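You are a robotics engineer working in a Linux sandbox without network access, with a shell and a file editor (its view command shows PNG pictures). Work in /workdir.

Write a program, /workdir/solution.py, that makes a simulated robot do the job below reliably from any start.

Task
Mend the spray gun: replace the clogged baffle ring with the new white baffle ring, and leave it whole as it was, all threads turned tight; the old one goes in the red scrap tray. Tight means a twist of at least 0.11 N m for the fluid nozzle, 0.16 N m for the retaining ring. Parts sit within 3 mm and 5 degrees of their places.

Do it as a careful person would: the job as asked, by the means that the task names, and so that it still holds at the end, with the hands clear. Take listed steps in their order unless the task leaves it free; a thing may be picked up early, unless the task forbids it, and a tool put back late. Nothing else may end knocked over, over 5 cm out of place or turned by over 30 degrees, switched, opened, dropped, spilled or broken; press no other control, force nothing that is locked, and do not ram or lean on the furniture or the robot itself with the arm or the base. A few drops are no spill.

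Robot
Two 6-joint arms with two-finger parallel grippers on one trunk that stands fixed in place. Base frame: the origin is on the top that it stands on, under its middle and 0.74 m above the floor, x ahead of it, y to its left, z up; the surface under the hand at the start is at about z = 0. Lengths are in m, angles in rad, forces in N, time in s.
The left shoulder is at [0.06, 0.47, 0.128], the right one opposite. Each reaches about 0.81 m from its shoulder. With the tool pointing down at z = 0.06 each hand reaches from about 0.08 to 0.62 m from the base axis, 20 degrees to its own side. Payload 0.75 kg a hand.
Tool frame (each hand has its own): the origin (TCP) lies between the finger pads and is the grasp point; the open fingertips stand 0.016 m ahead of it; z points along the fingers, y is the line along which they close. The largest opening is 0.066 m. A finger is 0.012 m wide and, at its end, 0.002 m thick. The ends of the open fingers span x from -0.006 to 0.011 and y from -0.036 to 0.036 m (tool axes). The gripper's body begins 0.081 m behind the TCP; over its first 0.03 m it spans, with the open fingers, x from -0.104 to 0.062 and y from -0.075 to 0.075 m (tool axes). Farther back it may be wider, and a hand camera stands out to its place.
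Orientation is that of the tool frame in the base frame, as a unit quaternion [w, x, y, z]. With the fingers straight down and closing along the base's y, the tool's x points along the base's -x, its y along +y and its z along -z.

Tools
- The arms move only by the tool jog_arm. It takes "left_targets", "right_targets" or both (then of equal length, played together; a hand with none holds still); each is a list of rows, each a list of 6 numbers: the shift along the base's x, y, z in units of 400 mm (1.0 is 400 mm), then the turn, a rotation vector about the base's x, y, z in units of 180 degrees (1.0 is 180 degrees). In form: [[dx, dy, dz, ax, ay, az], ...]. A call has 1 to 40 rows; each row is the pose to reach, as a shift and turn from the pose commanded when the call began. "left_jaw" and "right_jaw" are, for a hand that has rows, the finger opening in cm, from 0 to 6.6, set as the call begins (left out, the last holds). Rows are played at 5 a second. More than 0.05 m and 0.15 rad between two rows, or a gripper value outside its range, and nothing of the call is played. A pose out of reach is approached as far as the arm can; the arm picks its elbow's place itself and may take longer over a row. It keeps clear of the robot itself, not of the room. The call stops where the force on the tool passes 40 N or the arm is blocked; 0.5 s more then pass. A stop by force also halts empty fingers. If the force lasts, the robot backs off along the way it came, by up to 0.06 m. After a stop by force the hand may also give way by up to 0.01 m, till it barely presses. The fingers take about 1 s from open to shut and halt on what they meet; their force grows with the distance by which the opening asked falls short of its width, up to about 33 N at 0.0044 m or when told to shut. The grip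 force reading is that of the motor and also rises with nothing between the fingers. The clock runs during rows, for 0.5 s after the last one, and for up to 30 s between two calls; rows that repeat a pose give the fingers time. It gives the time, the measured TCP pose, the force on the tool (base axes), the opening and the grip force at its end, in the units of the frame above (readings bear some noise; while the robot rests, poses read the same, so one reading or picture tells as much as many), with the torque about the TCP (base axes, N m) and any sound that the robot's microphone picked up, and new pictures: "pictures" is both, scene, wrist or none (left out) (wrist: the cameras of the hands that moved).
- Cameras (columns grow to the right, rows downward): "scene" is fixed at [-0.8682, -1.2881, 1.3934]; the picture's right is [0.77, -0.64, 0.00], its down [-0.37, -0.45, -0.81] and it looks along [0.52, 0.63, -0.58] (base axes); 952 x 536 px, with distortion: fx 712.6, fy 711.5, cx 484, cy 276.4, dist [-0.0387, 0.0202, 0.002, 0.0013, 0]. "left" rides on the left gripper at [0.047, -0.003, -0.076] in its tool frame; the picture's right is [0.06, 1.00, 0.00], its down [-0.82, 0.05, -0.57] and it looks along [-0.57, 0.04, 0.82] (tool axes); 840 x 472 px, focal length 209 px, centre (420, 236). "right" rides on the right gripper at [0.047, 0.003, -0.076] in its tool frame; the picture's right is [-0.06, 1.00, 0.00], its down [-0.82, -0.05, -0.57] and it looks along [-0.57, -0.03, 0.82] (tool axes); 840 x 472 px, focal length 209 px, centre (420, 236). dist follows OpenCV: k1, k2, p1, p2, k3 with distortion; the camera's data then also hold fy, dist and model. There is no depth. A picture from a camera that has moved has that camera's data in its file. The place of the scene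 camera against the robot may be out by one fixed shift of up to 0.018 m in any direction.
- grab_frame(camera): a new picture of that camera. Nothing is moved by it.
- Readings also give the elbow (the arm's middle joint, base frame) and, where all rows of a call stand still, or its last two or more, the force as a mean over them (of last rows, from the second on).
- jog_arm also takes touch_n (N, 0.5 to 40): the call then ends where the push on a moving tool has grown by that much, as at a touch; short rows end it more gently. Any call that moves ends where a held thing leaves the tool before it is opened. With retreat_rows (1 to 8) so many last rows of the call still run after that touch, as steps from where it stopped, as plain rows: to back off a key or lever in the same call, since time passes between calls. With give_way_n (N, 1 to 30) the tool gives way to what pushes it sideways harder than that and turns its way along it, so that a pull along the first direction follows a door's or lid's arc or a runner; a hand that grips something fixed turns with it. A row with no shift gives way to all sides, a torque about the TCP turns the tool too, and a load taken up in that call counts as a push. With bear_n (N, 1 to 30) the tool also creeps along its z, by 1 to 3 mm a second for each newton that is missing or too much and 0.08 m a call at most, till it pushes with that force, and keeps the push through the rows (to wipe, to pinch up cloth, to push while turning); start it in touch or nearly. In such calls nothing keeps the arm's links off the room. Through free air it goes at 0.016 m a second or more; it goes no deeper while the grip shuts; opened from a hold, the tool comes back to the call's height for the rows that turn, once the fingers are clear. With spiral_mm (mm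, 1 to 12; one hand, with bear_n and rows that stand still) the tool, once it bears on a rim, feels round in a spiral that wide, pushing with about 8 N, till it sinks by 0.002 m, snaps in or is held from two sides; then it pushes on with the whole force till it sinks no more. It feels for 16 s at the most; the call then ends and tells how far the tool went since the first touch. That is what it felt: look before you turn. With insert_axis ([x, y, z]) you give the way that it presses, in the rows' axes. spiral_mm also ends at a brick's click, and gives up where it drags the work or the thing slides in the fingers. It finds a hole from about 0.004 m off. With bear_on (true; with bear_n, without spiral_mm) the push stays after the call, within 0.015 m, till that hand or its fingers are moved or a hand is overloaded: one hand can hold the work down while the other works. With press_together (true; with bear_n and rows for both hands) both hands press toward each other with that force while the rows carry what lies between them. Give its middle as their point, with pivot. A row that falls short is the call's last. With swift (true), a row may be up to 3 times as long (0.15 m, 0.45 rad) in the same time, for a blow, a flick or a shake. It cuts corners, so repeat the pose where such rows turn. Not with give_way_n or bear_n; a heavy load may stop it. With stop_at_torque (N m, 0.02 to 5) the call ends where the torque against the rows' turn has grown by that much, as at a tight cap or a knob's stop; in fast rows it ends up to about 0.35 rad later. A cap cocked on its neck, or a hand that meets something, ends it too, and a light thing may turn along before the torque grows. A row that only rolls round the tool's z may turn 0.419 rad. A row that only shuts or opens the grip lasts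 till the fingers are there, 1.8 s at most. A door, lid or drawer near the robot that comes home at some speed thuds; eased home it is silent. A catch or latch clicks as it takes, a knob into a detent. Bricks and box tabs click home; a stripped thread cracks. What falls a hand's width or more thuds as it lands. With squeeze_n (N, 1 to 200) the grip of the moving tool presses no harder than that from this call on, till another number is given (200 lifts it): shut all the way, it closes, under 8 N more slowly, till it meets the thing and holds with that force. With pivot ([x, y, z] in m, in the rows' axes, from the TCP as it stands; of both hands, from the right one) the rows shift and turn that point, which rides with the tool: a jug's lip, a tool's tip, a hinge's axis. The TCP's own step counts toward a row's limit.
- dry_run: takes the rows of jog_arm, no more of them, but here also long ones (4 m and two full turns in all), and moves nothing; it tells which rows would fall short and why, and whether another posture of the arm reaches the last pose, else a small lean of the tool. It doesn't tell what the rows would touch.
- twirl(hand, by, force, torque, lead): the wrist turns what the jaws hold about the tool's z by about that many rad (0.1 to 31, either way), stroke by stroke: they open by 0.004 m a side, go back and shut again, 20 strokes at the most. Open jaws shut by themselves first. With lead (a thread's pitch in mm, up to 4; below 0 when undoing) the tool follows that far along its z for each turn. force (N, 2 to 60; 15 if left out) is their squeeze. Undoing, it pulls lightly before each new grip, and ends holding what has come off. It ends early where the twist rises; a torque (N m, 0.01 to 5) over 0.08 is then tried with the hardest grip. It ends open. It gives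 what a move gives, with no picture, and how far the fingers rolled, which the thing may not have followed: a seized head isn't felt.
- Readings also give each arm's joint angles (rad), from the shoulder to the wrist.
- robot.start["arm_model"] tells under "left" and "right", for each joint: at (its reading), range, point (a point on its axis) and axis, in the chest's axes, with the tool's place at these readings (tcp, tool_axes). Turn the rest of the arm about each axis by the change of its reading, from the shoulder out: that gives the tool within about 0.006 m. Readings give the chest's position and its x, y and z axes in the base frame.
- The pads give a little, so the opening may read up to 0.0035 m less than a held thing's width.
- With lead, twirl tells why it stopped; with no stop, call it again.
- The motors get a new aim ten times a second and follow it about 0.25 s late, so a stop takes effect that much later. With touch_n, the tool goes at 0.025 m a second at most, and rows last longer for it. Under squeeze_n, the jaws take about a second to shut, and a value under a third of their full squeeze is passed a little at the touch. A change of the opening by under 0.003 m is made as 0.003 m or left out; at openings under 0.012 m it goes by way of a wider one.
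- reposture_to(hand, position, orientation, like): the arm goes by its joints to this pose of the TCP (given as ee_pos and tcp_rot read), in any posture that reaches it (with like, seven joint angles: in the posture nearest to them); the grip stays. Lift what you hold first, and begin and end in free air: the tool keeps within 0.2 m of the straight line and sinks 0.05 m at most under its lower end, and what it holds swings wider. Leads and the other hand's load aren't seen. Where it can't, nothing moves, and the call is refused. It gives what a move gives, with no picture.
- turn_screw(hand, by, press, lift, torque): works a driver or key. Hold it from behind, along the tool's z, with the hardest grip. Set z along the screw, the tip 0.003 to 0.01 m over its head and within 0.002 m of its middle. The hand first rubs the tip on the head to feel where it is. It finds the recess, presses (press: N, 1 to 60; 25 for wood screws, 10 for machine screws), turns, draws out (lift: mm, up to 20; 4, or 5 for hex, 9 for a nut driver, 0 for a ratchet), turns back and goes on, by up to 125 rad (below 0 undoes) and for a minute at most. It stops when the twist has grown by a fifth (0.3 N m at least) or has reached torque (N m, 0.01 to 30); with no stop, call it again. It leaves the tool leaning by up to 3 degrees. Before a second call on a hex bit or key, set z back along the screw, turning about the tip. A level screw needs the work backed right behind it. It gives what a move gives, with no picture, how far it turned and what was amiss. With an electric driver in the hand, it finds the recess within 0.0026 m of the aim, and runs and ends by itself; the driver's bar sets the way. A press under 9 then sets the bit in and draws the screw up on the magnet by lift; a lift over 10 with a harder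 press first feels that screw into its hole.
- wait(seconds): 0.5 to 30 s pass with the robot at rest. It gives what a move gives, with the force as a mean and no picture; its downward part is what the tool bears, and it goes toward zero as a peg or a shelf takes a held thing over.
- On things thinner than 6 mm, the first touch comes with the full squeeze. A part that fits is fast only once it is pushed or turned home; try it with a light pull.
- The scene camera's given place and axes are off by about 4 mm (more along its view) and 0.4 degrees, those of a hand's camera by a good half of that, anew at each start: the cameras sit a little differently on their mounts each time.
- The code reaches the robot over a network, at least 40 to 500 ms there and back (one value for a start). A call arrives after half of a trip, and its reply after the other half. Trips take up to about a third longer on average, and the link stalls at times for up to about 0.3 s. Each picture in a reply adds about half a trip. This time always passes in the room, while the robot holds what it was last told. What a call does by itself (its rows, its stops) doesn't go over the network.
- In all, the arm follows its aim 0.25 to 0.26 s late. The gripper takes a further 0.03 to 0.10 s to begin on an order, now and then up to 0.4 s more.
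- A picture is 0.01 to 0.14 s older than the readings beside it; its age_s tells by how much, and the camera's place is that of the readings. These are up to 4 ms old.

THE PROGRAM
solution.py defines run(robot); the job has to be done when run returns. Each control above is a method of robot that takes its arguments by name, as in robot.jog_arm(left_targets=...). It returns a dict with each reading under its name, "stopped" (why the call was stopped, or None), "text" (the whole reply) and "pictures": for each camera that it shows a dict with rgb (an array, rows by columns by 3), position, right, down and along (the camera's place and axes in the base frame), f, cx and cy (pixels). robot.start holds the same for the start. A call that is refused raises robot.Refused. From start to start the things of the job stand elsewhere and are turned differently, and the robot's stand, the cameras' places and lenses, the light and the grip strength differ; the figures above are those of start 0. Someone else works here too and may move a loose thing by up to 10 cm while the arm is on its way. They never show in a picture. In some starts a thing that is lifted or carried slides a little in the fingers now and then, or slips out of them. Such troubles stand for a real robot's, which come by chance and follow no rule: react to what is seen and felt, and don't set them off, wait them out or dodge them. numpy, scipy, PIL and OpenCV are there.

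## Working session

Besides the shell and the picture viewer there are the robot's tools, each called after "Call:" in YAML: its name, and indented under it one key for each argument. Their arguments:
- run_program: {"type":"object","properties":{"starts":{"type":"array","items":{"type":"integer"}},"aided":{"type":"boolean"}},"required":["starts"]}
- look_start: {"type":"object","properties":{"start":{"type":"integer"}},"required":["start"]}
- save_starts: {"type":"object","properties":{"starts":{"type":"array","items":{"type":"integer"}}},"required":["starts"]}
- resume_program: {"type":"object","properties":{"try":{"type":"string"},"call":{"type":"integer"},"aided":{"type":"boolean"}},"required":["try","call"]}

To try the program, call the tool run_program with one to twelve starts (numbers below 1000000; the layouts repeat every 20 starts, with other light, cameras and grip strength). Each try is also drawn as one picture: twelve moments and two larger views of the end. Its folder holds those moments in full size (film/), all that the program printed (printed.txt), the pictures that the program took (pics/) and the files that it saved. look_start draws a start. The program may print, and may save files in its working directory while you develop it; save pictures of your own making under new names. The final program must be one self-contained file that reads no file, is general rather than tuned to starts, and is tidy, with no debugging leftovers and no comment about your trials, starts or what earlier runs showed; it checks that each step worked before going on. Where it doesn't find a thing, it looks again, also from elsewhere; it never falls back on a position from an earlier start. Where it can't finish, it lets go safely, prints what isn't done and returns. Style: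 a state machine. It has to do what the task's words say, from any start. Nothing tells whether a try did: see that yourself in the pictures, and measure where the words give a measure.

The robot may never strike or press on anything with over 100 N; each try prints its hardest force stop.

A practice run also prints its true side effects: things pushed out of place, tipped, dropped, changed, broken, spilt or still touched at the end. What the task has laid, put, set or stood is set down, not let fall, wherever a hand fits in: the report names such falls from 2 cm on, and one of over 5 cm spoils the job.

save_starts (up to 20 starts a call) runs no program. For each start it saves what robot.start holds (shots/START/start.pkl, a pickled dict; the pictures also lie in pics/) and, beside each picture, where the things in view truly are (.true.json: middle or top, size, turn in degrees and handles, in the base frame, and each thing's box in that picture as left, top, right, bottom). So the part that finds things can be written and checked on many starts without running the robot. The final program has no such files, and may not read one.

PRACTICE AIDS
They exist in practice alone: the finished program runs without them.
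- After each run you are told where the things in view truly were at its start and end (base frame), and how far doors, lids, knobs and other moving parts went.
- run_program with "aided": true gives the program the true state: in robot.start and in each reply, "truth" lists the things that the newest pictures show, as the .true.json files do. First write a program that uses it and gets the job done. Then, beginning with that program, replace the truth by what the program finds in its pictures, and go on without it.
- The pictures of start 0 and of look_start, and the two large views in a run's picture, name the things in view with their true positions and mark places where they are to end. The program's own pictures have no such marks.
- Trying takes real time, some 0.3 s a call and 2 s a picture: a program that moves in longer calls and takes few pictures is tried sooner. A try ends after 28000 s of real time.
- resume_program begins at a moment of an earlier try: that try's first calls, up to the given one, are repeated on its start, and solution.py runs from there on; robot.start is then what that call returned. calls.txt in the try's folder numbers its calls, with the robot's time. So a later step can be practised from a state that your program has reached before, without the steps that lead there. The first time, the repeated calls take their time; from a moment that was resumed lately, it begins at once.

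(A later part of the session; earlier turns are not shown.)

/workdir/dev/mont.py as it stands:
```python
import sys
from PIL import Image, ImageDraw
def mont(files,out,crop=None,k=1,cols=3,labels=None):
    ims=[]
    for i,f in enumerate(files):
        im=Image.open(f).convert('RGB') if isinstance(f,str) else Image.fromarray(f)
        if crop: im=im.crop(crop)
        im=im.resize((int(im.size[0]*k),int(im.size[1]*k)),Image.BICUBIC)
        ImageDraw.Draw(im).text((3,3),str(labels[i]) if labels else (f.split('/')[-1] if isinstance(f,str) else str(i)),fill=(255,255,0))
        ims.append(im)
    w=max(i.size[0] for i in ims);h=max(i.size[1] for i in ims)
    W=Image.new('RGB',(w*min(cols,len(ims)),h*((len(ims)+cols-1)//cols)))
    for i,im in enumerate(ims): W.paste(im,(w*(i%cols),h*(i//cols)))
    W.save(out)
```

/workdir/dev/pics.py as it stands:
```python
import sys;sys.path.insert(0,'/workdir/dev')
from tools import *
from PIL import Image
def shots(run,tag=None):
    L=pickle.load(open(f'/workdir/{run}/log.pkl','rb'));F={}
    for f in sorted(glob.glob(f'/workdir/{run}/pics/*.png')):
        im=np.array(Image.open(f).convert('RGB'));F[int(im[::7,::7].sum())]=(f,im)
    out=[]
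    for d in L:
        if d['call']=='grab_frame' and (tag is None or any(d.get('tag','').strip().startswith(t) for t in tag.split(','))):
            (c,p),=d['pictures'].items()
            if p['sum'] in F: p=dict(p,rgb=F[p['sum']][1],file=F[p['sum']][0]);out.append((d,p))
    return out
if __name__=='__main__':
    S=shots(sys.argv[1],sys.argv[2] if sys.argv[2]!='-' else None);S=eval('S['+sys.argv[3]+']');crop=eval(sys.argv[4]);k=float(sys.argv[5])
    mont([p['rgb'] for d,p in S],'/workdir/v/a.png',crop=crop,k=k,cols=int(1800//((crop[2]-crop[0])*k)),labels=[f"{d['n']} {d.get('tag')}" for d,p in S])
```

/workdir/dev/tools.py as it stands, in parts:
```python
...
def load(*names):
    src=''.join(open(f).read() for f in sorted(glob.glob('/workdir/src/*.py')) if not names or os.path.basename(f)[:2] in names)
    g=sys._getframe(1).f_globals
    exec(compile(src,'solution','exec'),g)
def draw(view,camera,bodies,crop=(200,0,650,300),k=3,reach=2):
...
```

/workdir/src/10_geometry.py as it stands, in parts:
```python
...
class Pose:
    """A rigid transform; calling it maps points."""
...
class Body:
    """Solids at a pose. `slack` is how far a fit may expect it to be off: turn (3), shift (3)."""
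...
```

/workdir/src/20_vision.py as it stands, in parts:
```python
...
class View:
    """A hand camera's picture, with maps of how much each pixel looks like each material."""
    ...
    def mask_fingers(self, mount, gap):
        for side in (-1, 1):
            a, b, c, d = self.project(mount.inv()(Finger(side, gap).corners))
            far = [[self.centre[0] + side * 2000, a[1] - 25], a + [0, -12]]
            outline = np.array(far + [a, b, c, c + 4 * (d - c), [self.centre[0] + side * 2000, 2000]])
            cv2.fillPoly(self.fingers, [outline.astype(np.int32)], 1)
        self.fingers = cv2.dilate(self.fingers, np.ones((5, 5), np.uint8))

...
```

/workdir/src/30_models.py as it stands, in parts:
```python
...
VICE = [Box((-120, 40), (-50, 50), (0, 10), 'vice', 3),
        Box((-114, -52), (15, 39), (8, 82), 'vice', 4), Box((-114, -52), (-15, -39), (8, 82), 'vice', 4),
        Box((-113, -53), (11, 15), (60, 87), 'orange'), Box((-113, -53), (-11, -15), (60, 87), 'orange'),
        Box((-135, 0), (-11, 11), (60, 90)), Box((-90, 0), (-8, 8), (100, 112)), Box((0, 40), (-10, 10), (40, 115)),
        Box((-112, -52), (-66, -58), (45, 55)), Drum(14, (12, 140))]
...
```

View /workdir/v/b.png

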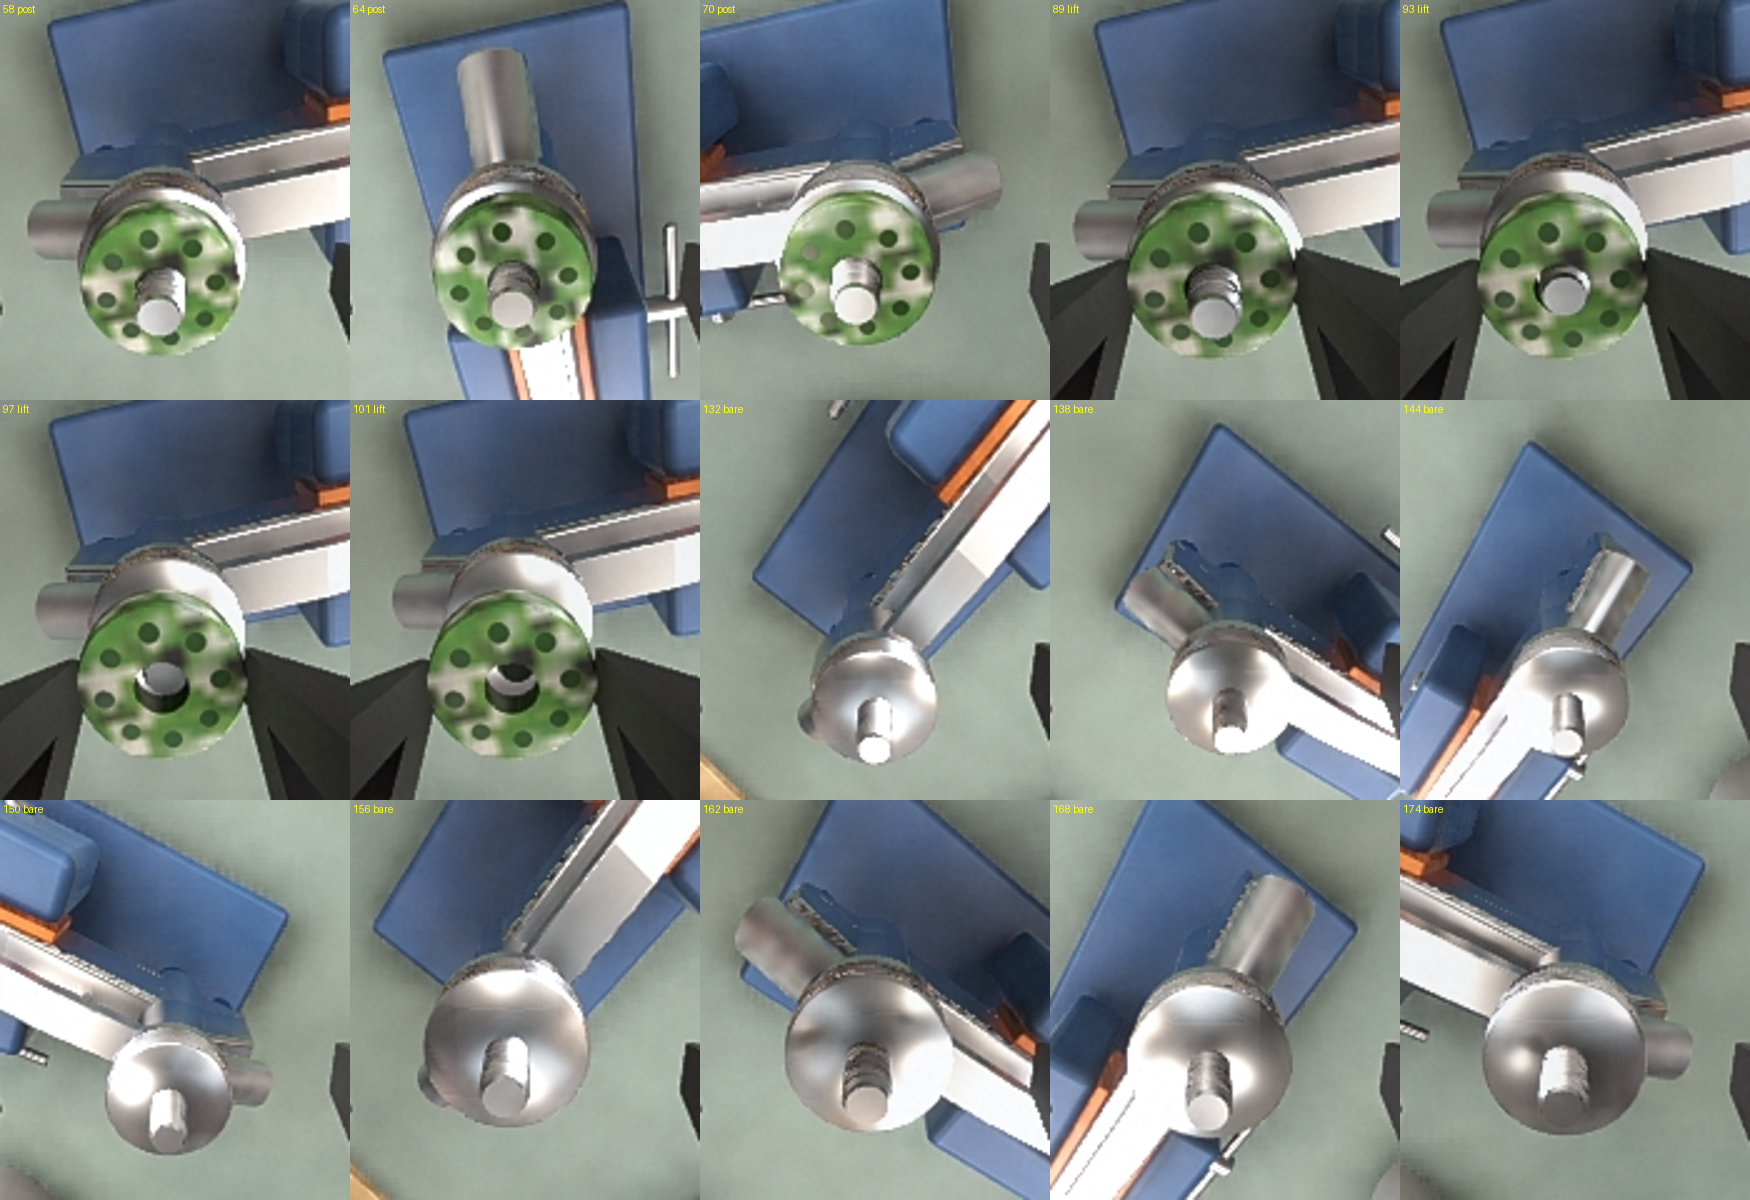

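View /workdir/v/a.png

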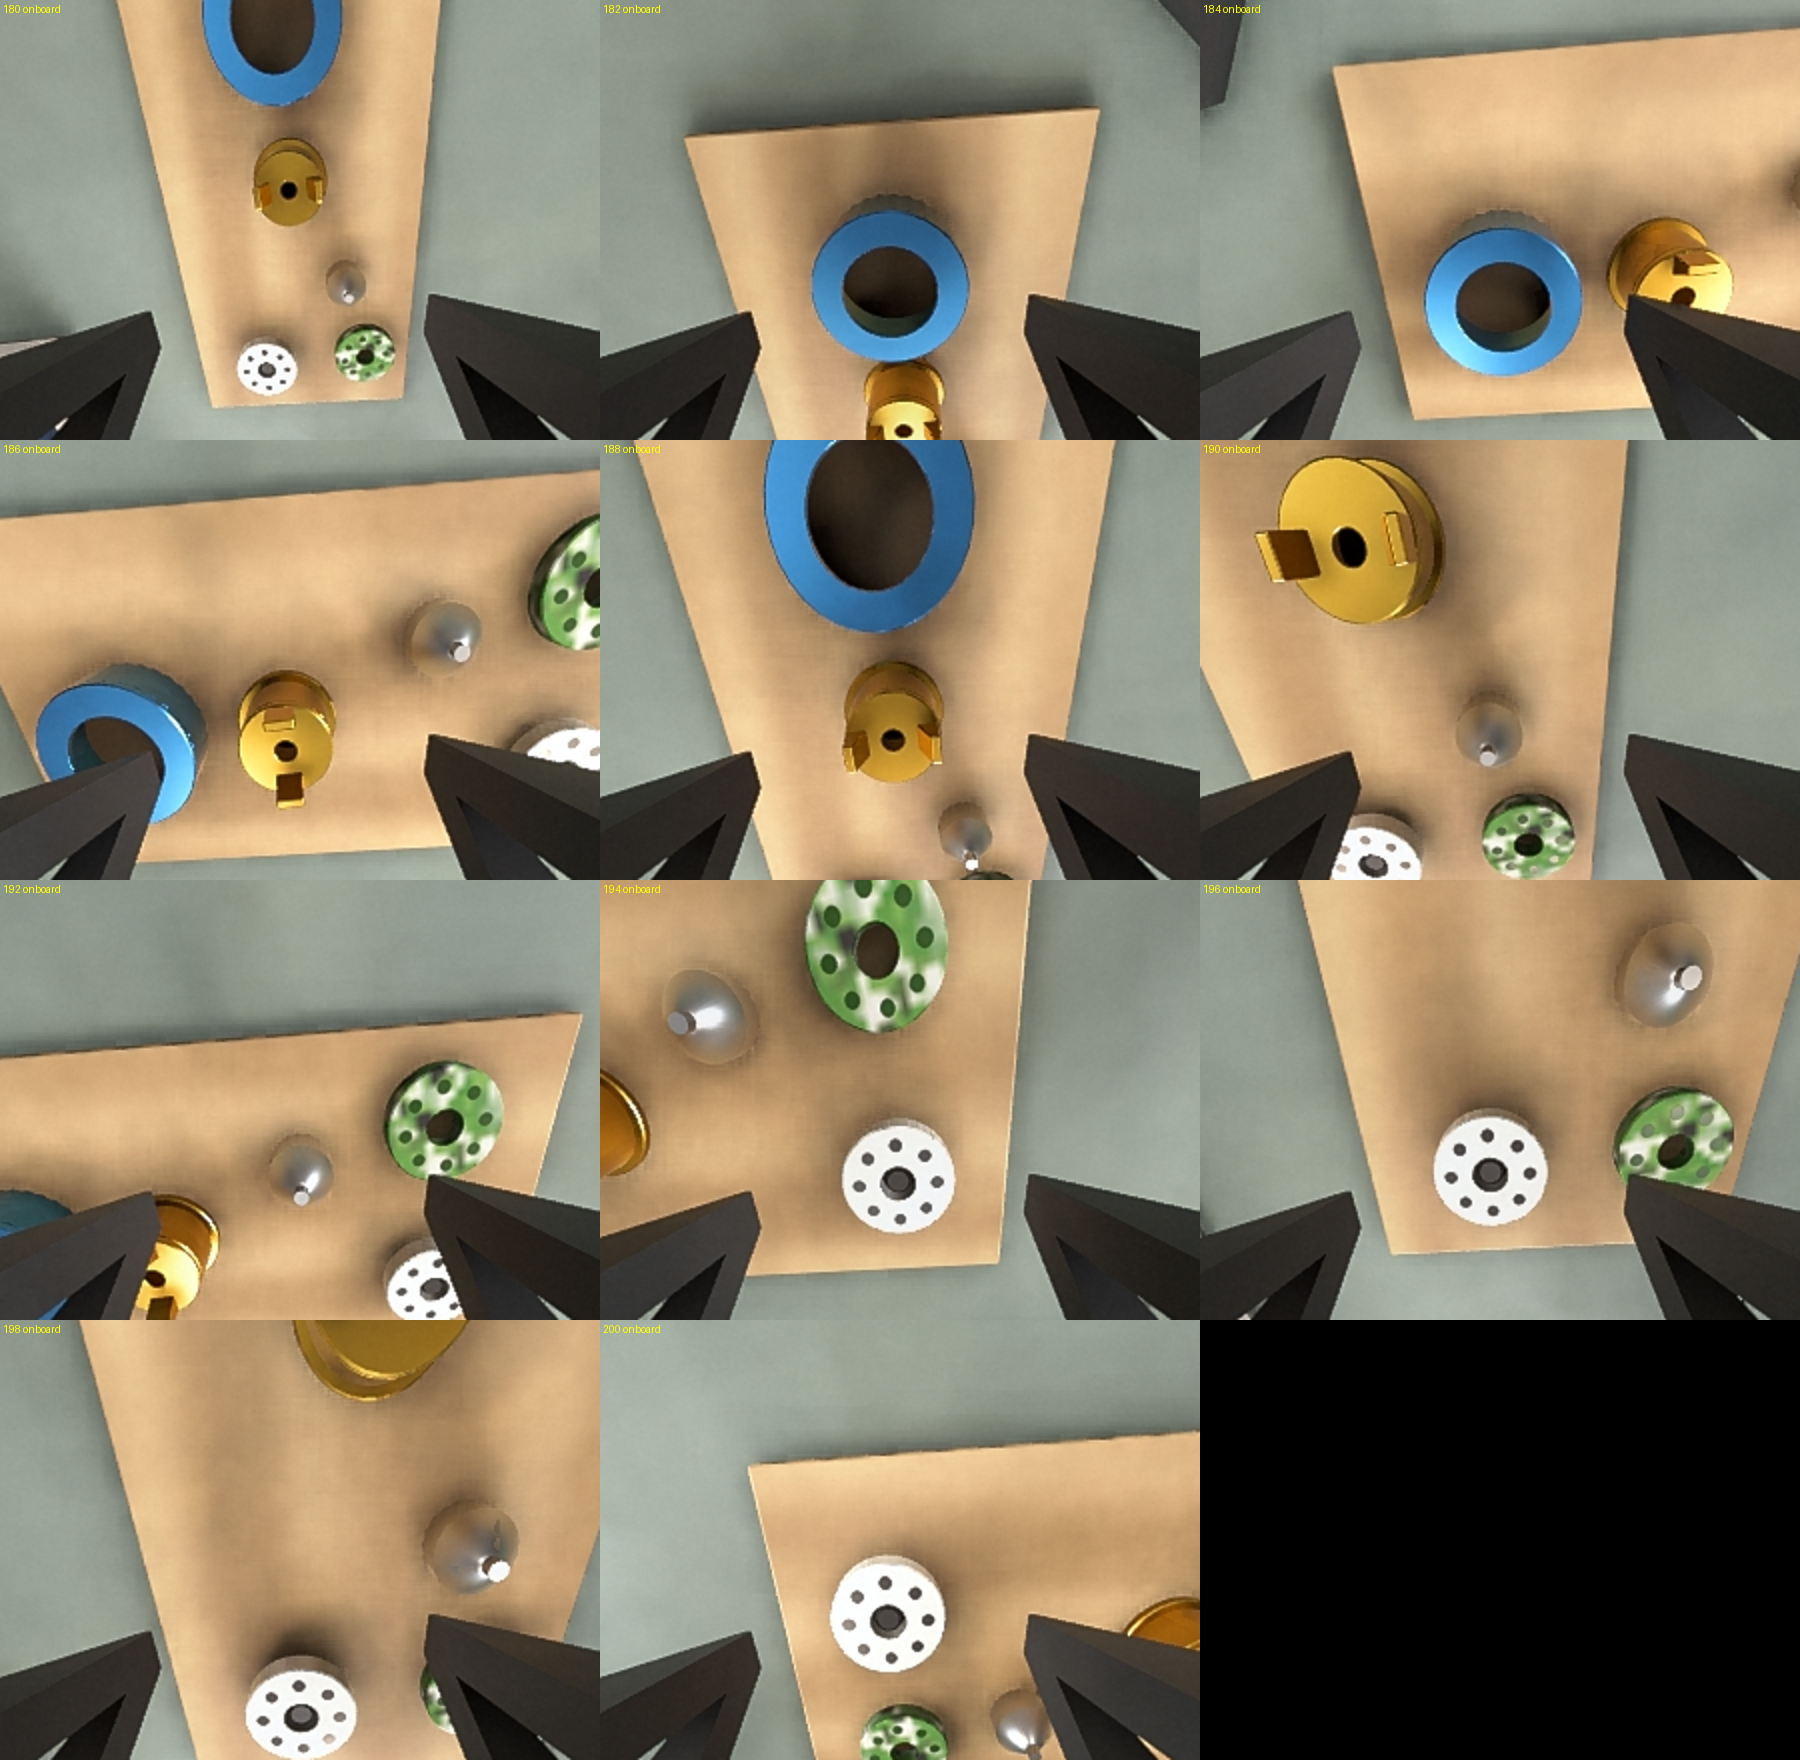

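```bash
cd /workdir; cat dev/ba.py; cat dev/ba1.py | head -50
```

```text
import sys,pickle
sys.path.insert(0,'dev')
from core0 import *
from mont import *
np.set_printoptions(precision=2,suppress=True,linewidth=200)
def finger_mask(pic):
    d=(pic.mat('dark')>.5).astype(np.uint8); d[:170]=0
    m=np.zeros(d.shape,np.uint8)
    cv2.fillPoly(m,[np.array([[350,190],[356,216],[280,472],[0,472],[0,260],[150,235]]),np.array([[482,182],[476,208],[590,472],[840,472],[840,200],[640,215]])],1)
    return m
def samples(bodies,cam):
    out=[]
    for bi,(pose,solids) in enumerate(bodies):
        eye=pose.inv()(cam.t)
        for si,s in enumerate(solids):
            if s.mat is None: continue
            X,T,ok=s.outline(eye)
            out.append((pose(X),T@pose.R.T,ok,pose(s.mid),s.mat,(bi,si)))
    return out
def allX(bodies,cam): return np.vstack([o[0] for o in samples(bodies,cam)])
def measure(pic,bodies,cam,reach,fm):
    ci=cam.inv();res=[]
    for X,T,ok,mid,mat,key in samples(bodies,cam):
        C=ci(X);uv=pic.project(C);t=pic.project(ci(X+1e-4*T))-uv
        tl=np.linalg.norm(t,axis=1,keepdims=True)+1e-12;t/=tl
        n=np.c_[-t[:,1],t[:,0]];n*=np.sign(((uv-pic.project(ci(mid)))*n).sum(1))[:,None]
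        ok=ok&(C[:,2]>.03)&(uv>3).all(1)&(uv<[836,468]).all(1)&(tl[:,0]*C[:,2]/pic.f>.25e-4)
        ok&=pic.sample(fm,uv[None])[0]==0
        for bi,(pose,solids) in enumerate(bodies):
            pi=pose.inv()
            for si,s in enumerate(solids):
                if (bi,si)!=key: ok&=~s.hides(pi(cam.t),pi(X),0.001)
        off=np.zeros(len(X));w=np.zeros(len(X))
        if ok.any(): off[ok],w[ok]=pic.find(uv[ok],n[ok],mat,reach)
        res.append((uv+off[:,None]*n,n,w,ok,uv))
    return [np.concatenate(x) for x in zip(*res)]
def draw(pic,m,crop=(200,0,650,300),k=3):
    im=cv2.resize(pic.raw,None,fx=k,fy=k,interpolation=cv2.INTER_CUBIC)
    q,n,w,ok,uv=m
    for i in np.nonzero(ok)[0]:
        a=(uv[i]+.5)*k-.5;t=np.array([-n[i,1],n[i,0]])*3
        cv2.line(im,tuple(((a-t)*16).astype(int)),tuple(((a+t)*16).astype(int)),(255,0,255) if w[i]>.2 else (255,255,0),1,cv2.LINE_AA,4)
        if w[i]>.2: cv2.circle(im,tuple((((q[i]+.5)*k-.5)*16).astype(int)),20,(0,255,0),-1,cv2.LINE_AA,4)
    return im[crop[1]*k:crop[3]*k,crop[0]*k:crop[2]*k]
def bump(cam,d,piv): 
    R=rot(d[:3]);return Pose(R@cam.R,R@(cam.t-piv)+piv+d[3:])
def bundle(pics,cams,P,free,model,sched,sig=None,cprior=(.05,.01)):
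    fms=[finger_mask(p) for p in pics]
    P0=dict(P)
    for reach,fr in sched:
        fr=free if fr else []
        nf=len(fr);N=nf+6*len(pics);H=np.zeros((N,N));g=np.zeros(N);tot=[]
        B=model(P);Bs=[model({**P,k:P[k]+1e-5}) for k in fr];ms=[]
        for j,(pic,cam) in enumerate(zip(pics,cams)):
            Bj=B(j) if callable(B) else B
            m=measure(pic,Bj,cam,reach,fms[j]);ms.append(m);q,n,w,ok,uv=m;u=w>0
            X=allX(Bj,cam)[u];f=lambda c,X:(pic.project(c.inv()(X))*n[u]).sum(1)
            f0=f(cam,X);r=(q[u]*n[u]).sum(1)-f0
            J=np.c_[np.array([(f(cam,allX(b(j) if callable(b) else b,cam)[u])-f0)/1e-5 for b in Bs]).reshape(nf,u.sum()).T,np.array([(f(bump(cam,e*1e-5,cam.t),X)-f0)/1e-5 for e in np.eye(6)]).T]
            ww=w[u]/(1+(r/max(.4,reach/4))**2)/.5**2
            ix=np.r_[np.arange(nf),nf+6*j+np.arange(6)]
            H[np.ix_(ix,ix)]+=J.T@(J*ww[:,None]);g[ix]+=J.T@(ww*r)
            pr=np.r_[[1/cprior[0]**2]*3,[1/cprior[1]**2]*3];e=np.r_[rotvec(cam.R@pic.read.R.T),cam.t-pic.read.t]
            H[ix[nf:],ix[nf:]]+=pr;g[ix[nf:]]-=pr*e
            tot.append(r)
        for i,k in enumerate(fr):
            sg=(sig or {}).get(k,.005);H[i,i]+=1/sg**2;g[i]-=(P[k]-P0[k])/sg**2
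        d=np.linalg.solve(H,g)
        for i,k in enumerate(fr):P[k]+=d[i]
        cams=[bump(c,d[nf+6*j:nf+6*j+6],c.t) for j,c in enumerate(cams)]
        r=np.concatenate(tot);print(reach,len(r),'mad',round(1.48*np.median(abs(r)),3))
    sd=np.sqrt(np.diag(np.linalg.inv(H)))
    print({k:(round(P[k]*1000,2),round(sd[i]*1000,2)) for i,k in enumerate(fr)}.__repr__().replace('np.float64',''))
    return cams,ms
def BX(lo,hi,r,mat,cnt):
    b=Box(lo,hi,r,mat);b.cnt=cnt;return b
import sys;sys.path.insert(0,'dev')
from ba import *
L=[d for d in pickle.load(open('runs/003_start9/log.pkl','rb')) if d['tag']!='start' and d['pictures']]
pics=[Pic(d['pictures']['right']) for d in L]
P=dict(px0=-.132,px1=.04,py=.048,pz=.012,jx0=-.122,jx1=-.052,jy0=.015,jy1=.038,jz=.095,ox0=-.12,ox1=-.054,oy0=.011,oy1=.015,oz=.102,
 rr=.0235,rz0=.137,rz1=.161,cr=.014,cz=.181,bx=.238,by=-.293,ba=np.radians(-99),bz=.014,bl=.11,bw=.06)
def model(P):
    G=[BX([P['px0'],-P['py'],0],[P['px1'],P['py'],P['pz']],.003,'vice',(24,14,2))]
    for sg in(1,-1):
        y=sorted([sg*P['jy0'],sg*P['jy1']]);G.append(BX([P['jx0'],y[0],.01],[P['jx1'],y[1],P['jz']],.004,'vice',(12,4,8)))
        y=sorted([sg*P['oy0'],sg*P['oy1']]);G.append(BX([P['ox0'],y[0],.07],[P['ox1'],y[1],P['oz']],0,'pad',(12,1,2)))
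    G+=[Box([-.135,-.011,.07],[0,.011,.1]),Box([-.1,-.008,.1],[0,.008,.12]),Drum(.014,.012,.14),Box([0,-.01,.04],[.04,.01,.115]),Box([-.12,-.066,.055],[-.05,-.04,.07]),
        Drum(P['rr'],P['rz0'],P['rz1'],'ring',48),Drum(P['cr'],.161,P['cz'],'brass'),Box([-.015,-.004,.18],[-.008,.004,.191]),Box([.008,-.004,.18],[.015,.004,.191])]
    return [(Pose(rot_z(np.radians(-83)),[.21,-.021,0]),G),(Pose(rot_z(P['ba']),[P['bx'],P['by'],0]),[BX([-P['bl'],-P['bw'],0],[P['bl'],P['bw'],P['bz']],0,'wood',(24,14,1))])]
if __name__=='__main__':
    free=[k for k in P if k not in('rz1',)]
    cams,ms=bundle(pics,[p.read for p in pics],P,free,model,[(14,0),(10,0),(8,1),(8,1),(6,1),(4,1),(3,1),(3,1),(2,1),(2,1)],dict(ba=.02,bl=.0003,bw=.0003))
    pickle.dump((P,cams),open('dev/ba1.pkl','wb'))
    for i,(p,c) in enumerate(zip(pics,cams)):
        from lib0 import q2R
        T=Pose(q2R(L[i]['right_tcp_rot']),L[i]['right_ee_pos']);E=c@p.read.inv()
        print(i,np.degrees(rotvec(E.R)),1000*(E(T.t)-T.t),np.array(L[i]['right_joint angles']))
    idx=[2,5,8,13]
    mont([draw(pics[i],ms[i],(300,0,600,280)) for i in idx],'v/a.png',None,1,2,idx)
```

```bash
cd /workdir; cat > dev/ov.py <<'E'
import sys;sys.path.insert(0,'/workdir/dev')
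from pics import *
load('10','20','30')
S=shots('runs/017_start9','bare')
ims=[]
for i in [2,4,6,10,13,15]:
    d,p=S[i];v=View(p);W=Pose(*d['fit'][:2]);M=Pose(*d['fit'][2:4]);v.mask_fingers(M,d['gap']);G=Pose(*d['fit'][4][0])
    ims.append(draw(v,W@M,[Body(VICE,G)],crop=(240,0,600,280),k=2.5 if False else 2))
mont(ims,'v/a.png',cols=2,k=1.2)
E
python3 dev/ov.py
```

```text
(no output)
```

View /workdir/v/a.png

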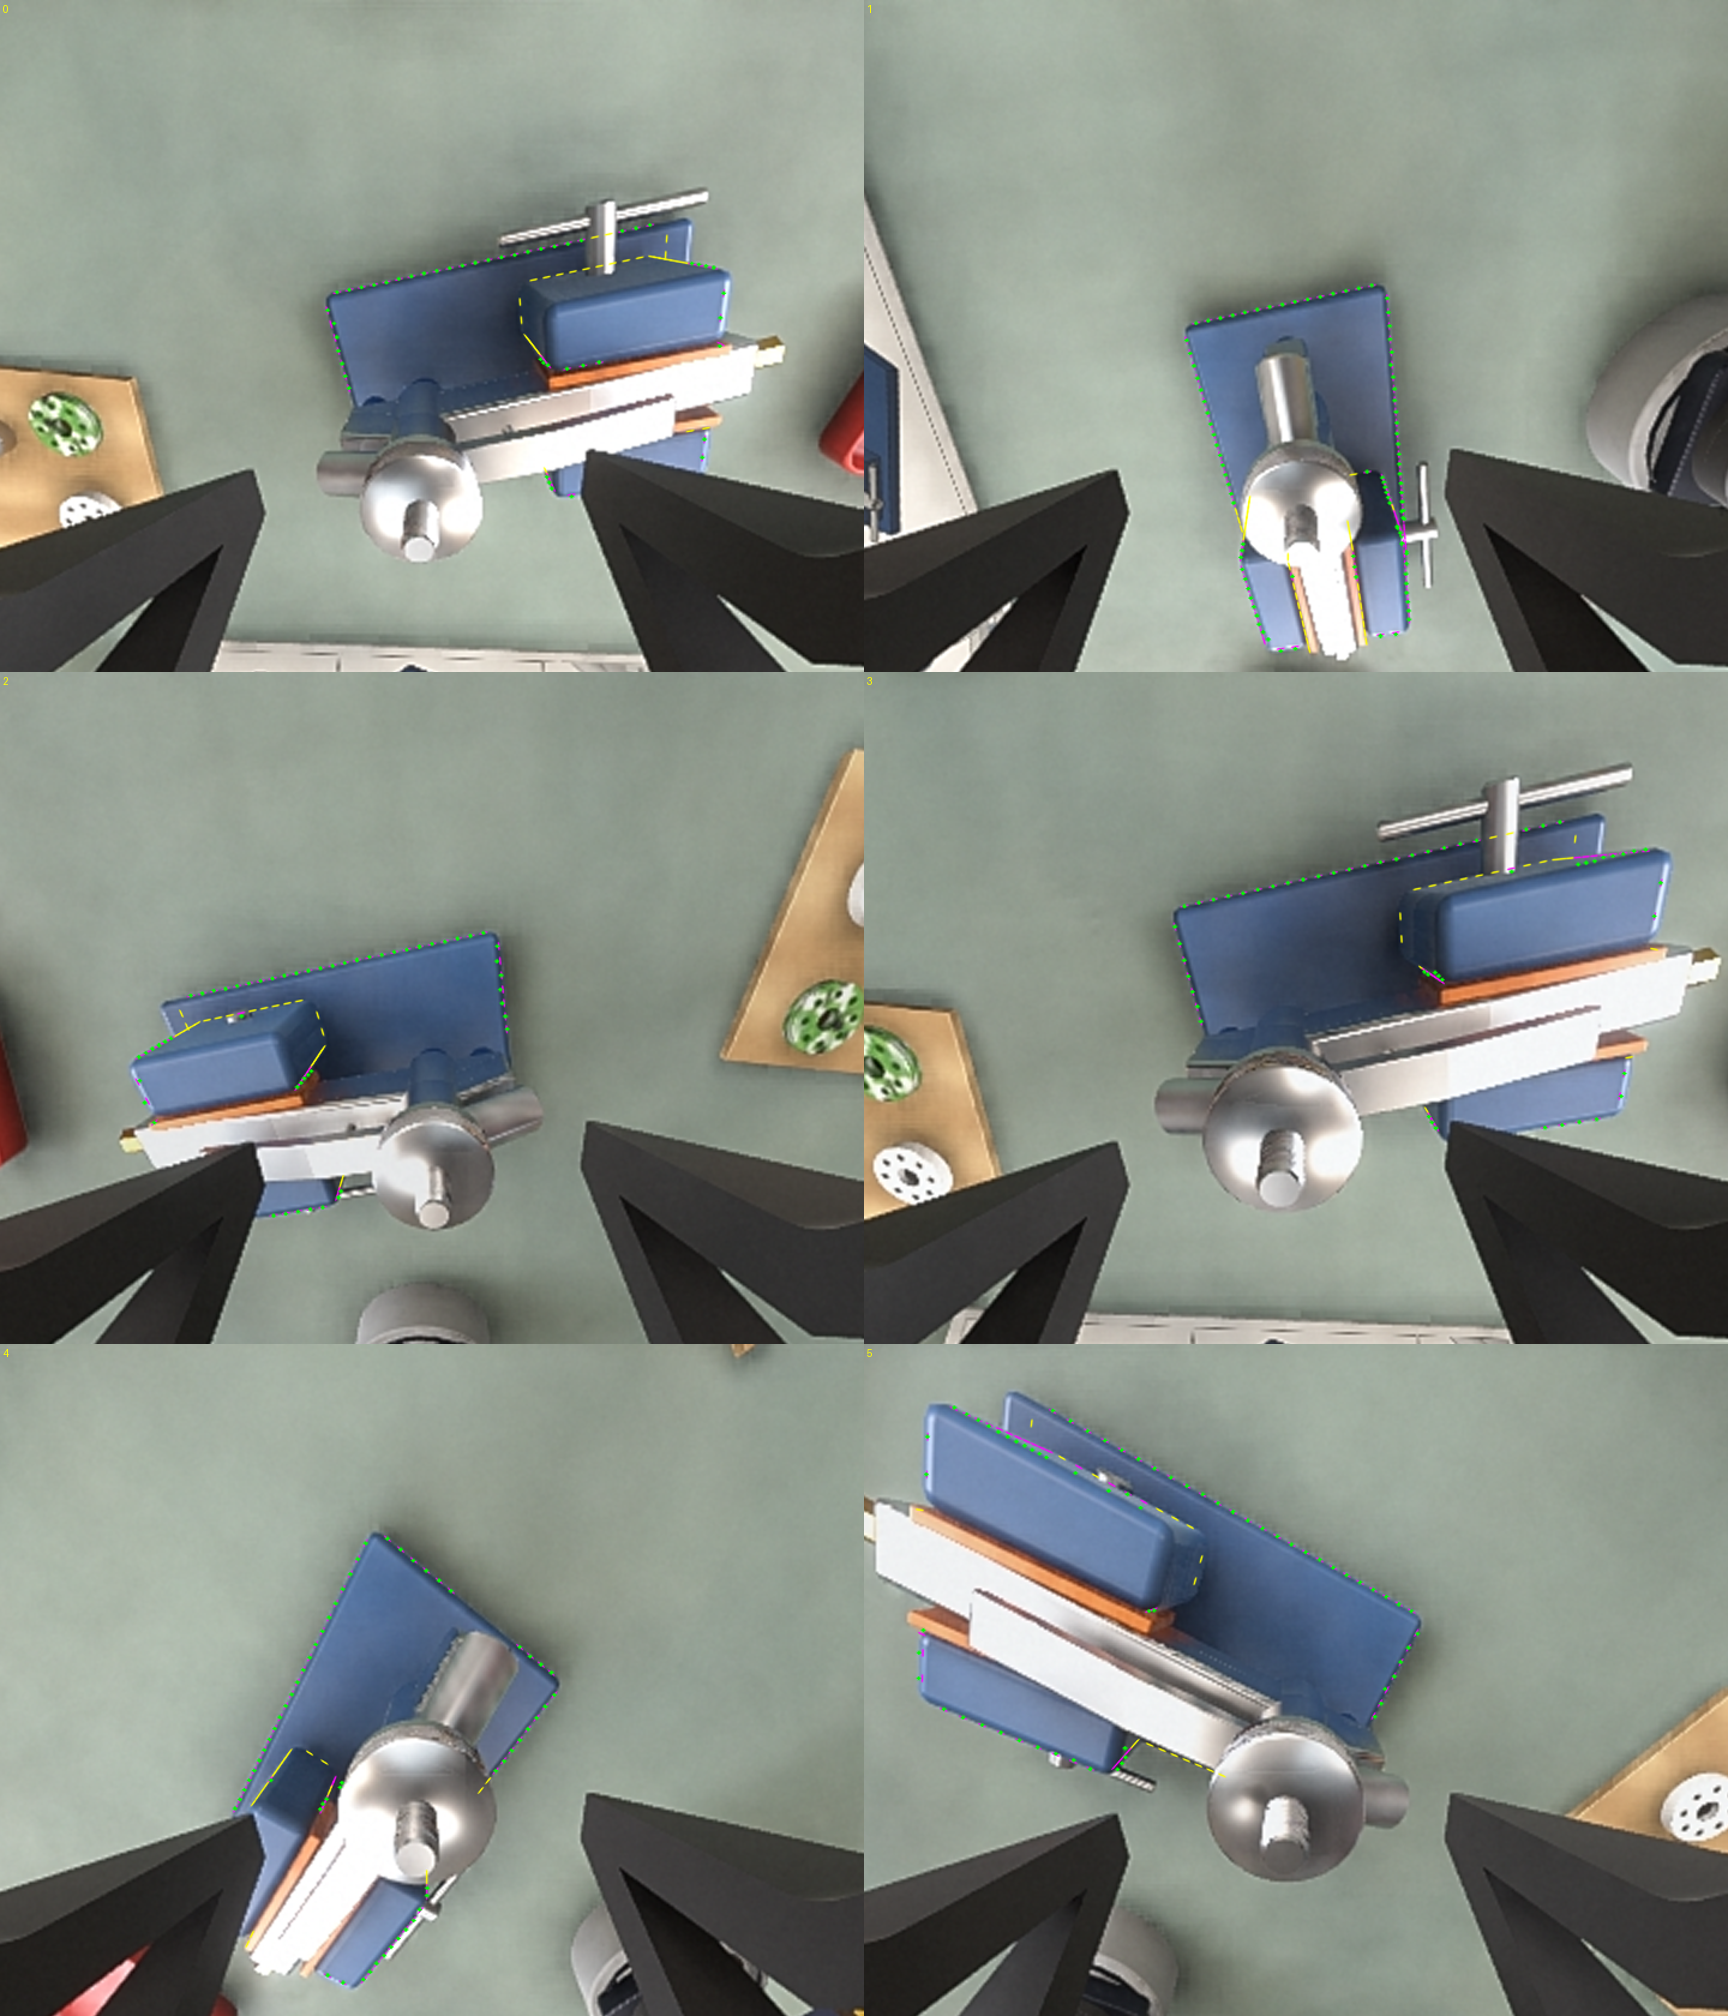

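```bash
cd /workdir; ls; ls src dev runs; wc -l src/* dev/*.py
```

```text
__pycache__
dev
pics
runs
shots
solution.py
src
start0
v
dev:
ba.py
ba1.pkl
ba1.py
core0.py
e1.py
e10.py
e11.py
e12.py
e2.py
e3.py
e4.py
e5.py
e6.py
e7.py
e8.py
e9.py
exp_base.py
fing.py
harness.py
id1.py
id2.py
id3.py
id4.py
id5.py
id6.py
kin.py
last.sh
lib0.py
mk.sh
mont.py
ov.py
pics.py
plot.py
state.py
state.sh
t1.py
t2.py
t3.py
tools.py
tri.py
x.py

runs:
002_start0
003_start9
004_start9
005_start9
006_start11
006_start14
006_start9
007_start9
008_start14
008_start9
009_start14
009_start3
009_start9
010_start9
011_start14
011_start9
012_start14
012_start9
013_start9
014_start9
015_start9
016_start9
017_start9

src:
10_geometry.py
20_vision.py
30_models.py
40_arm.py
45_eye.py
  207 src/10_geometry.py
  176 src/20_vision.py
   16 src/30_models.py
  145 src/40_arm.py
   42 src/45_eye.py
   76 dev/ba.py
   24 dev/ba1.py
  111 dev/core0.py
   32 dev/e1.py
   26 dev/e10.py
   18 dev/e11.py
   21 dev/e12.py
   27 dev/e2.py
   11 dev/e3.py
   28 dev/e4.py
   14 dev/e5.py
   19 dev/e6.py
   13 dev/e7.py
   47 dev/e8.py
   31 dev/e9.py
   84 dev/exp_base.py
   59 dev/fing.py
   27 dev/harness.py
   23 dev/id1.py
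    7 dev/id2.py
    8 dev/id3.py
   10 dev/id4.py
   10 dev/id5.py
   13 dev/id6.py
   17 dev/kin.py
   32 dev/lib0.py
   14 dev/mont.py
    9 dev/ov.py
   16 dev/pics.py
   19 dev/plot.py
    1 dev/state.py
   24 dev/t1.py
   15 dev/t2.py
   20 dev/t3.py
   25 dev/tools.py
   23 dev/tri.py
   47 dev/x.py
 1587 total
```

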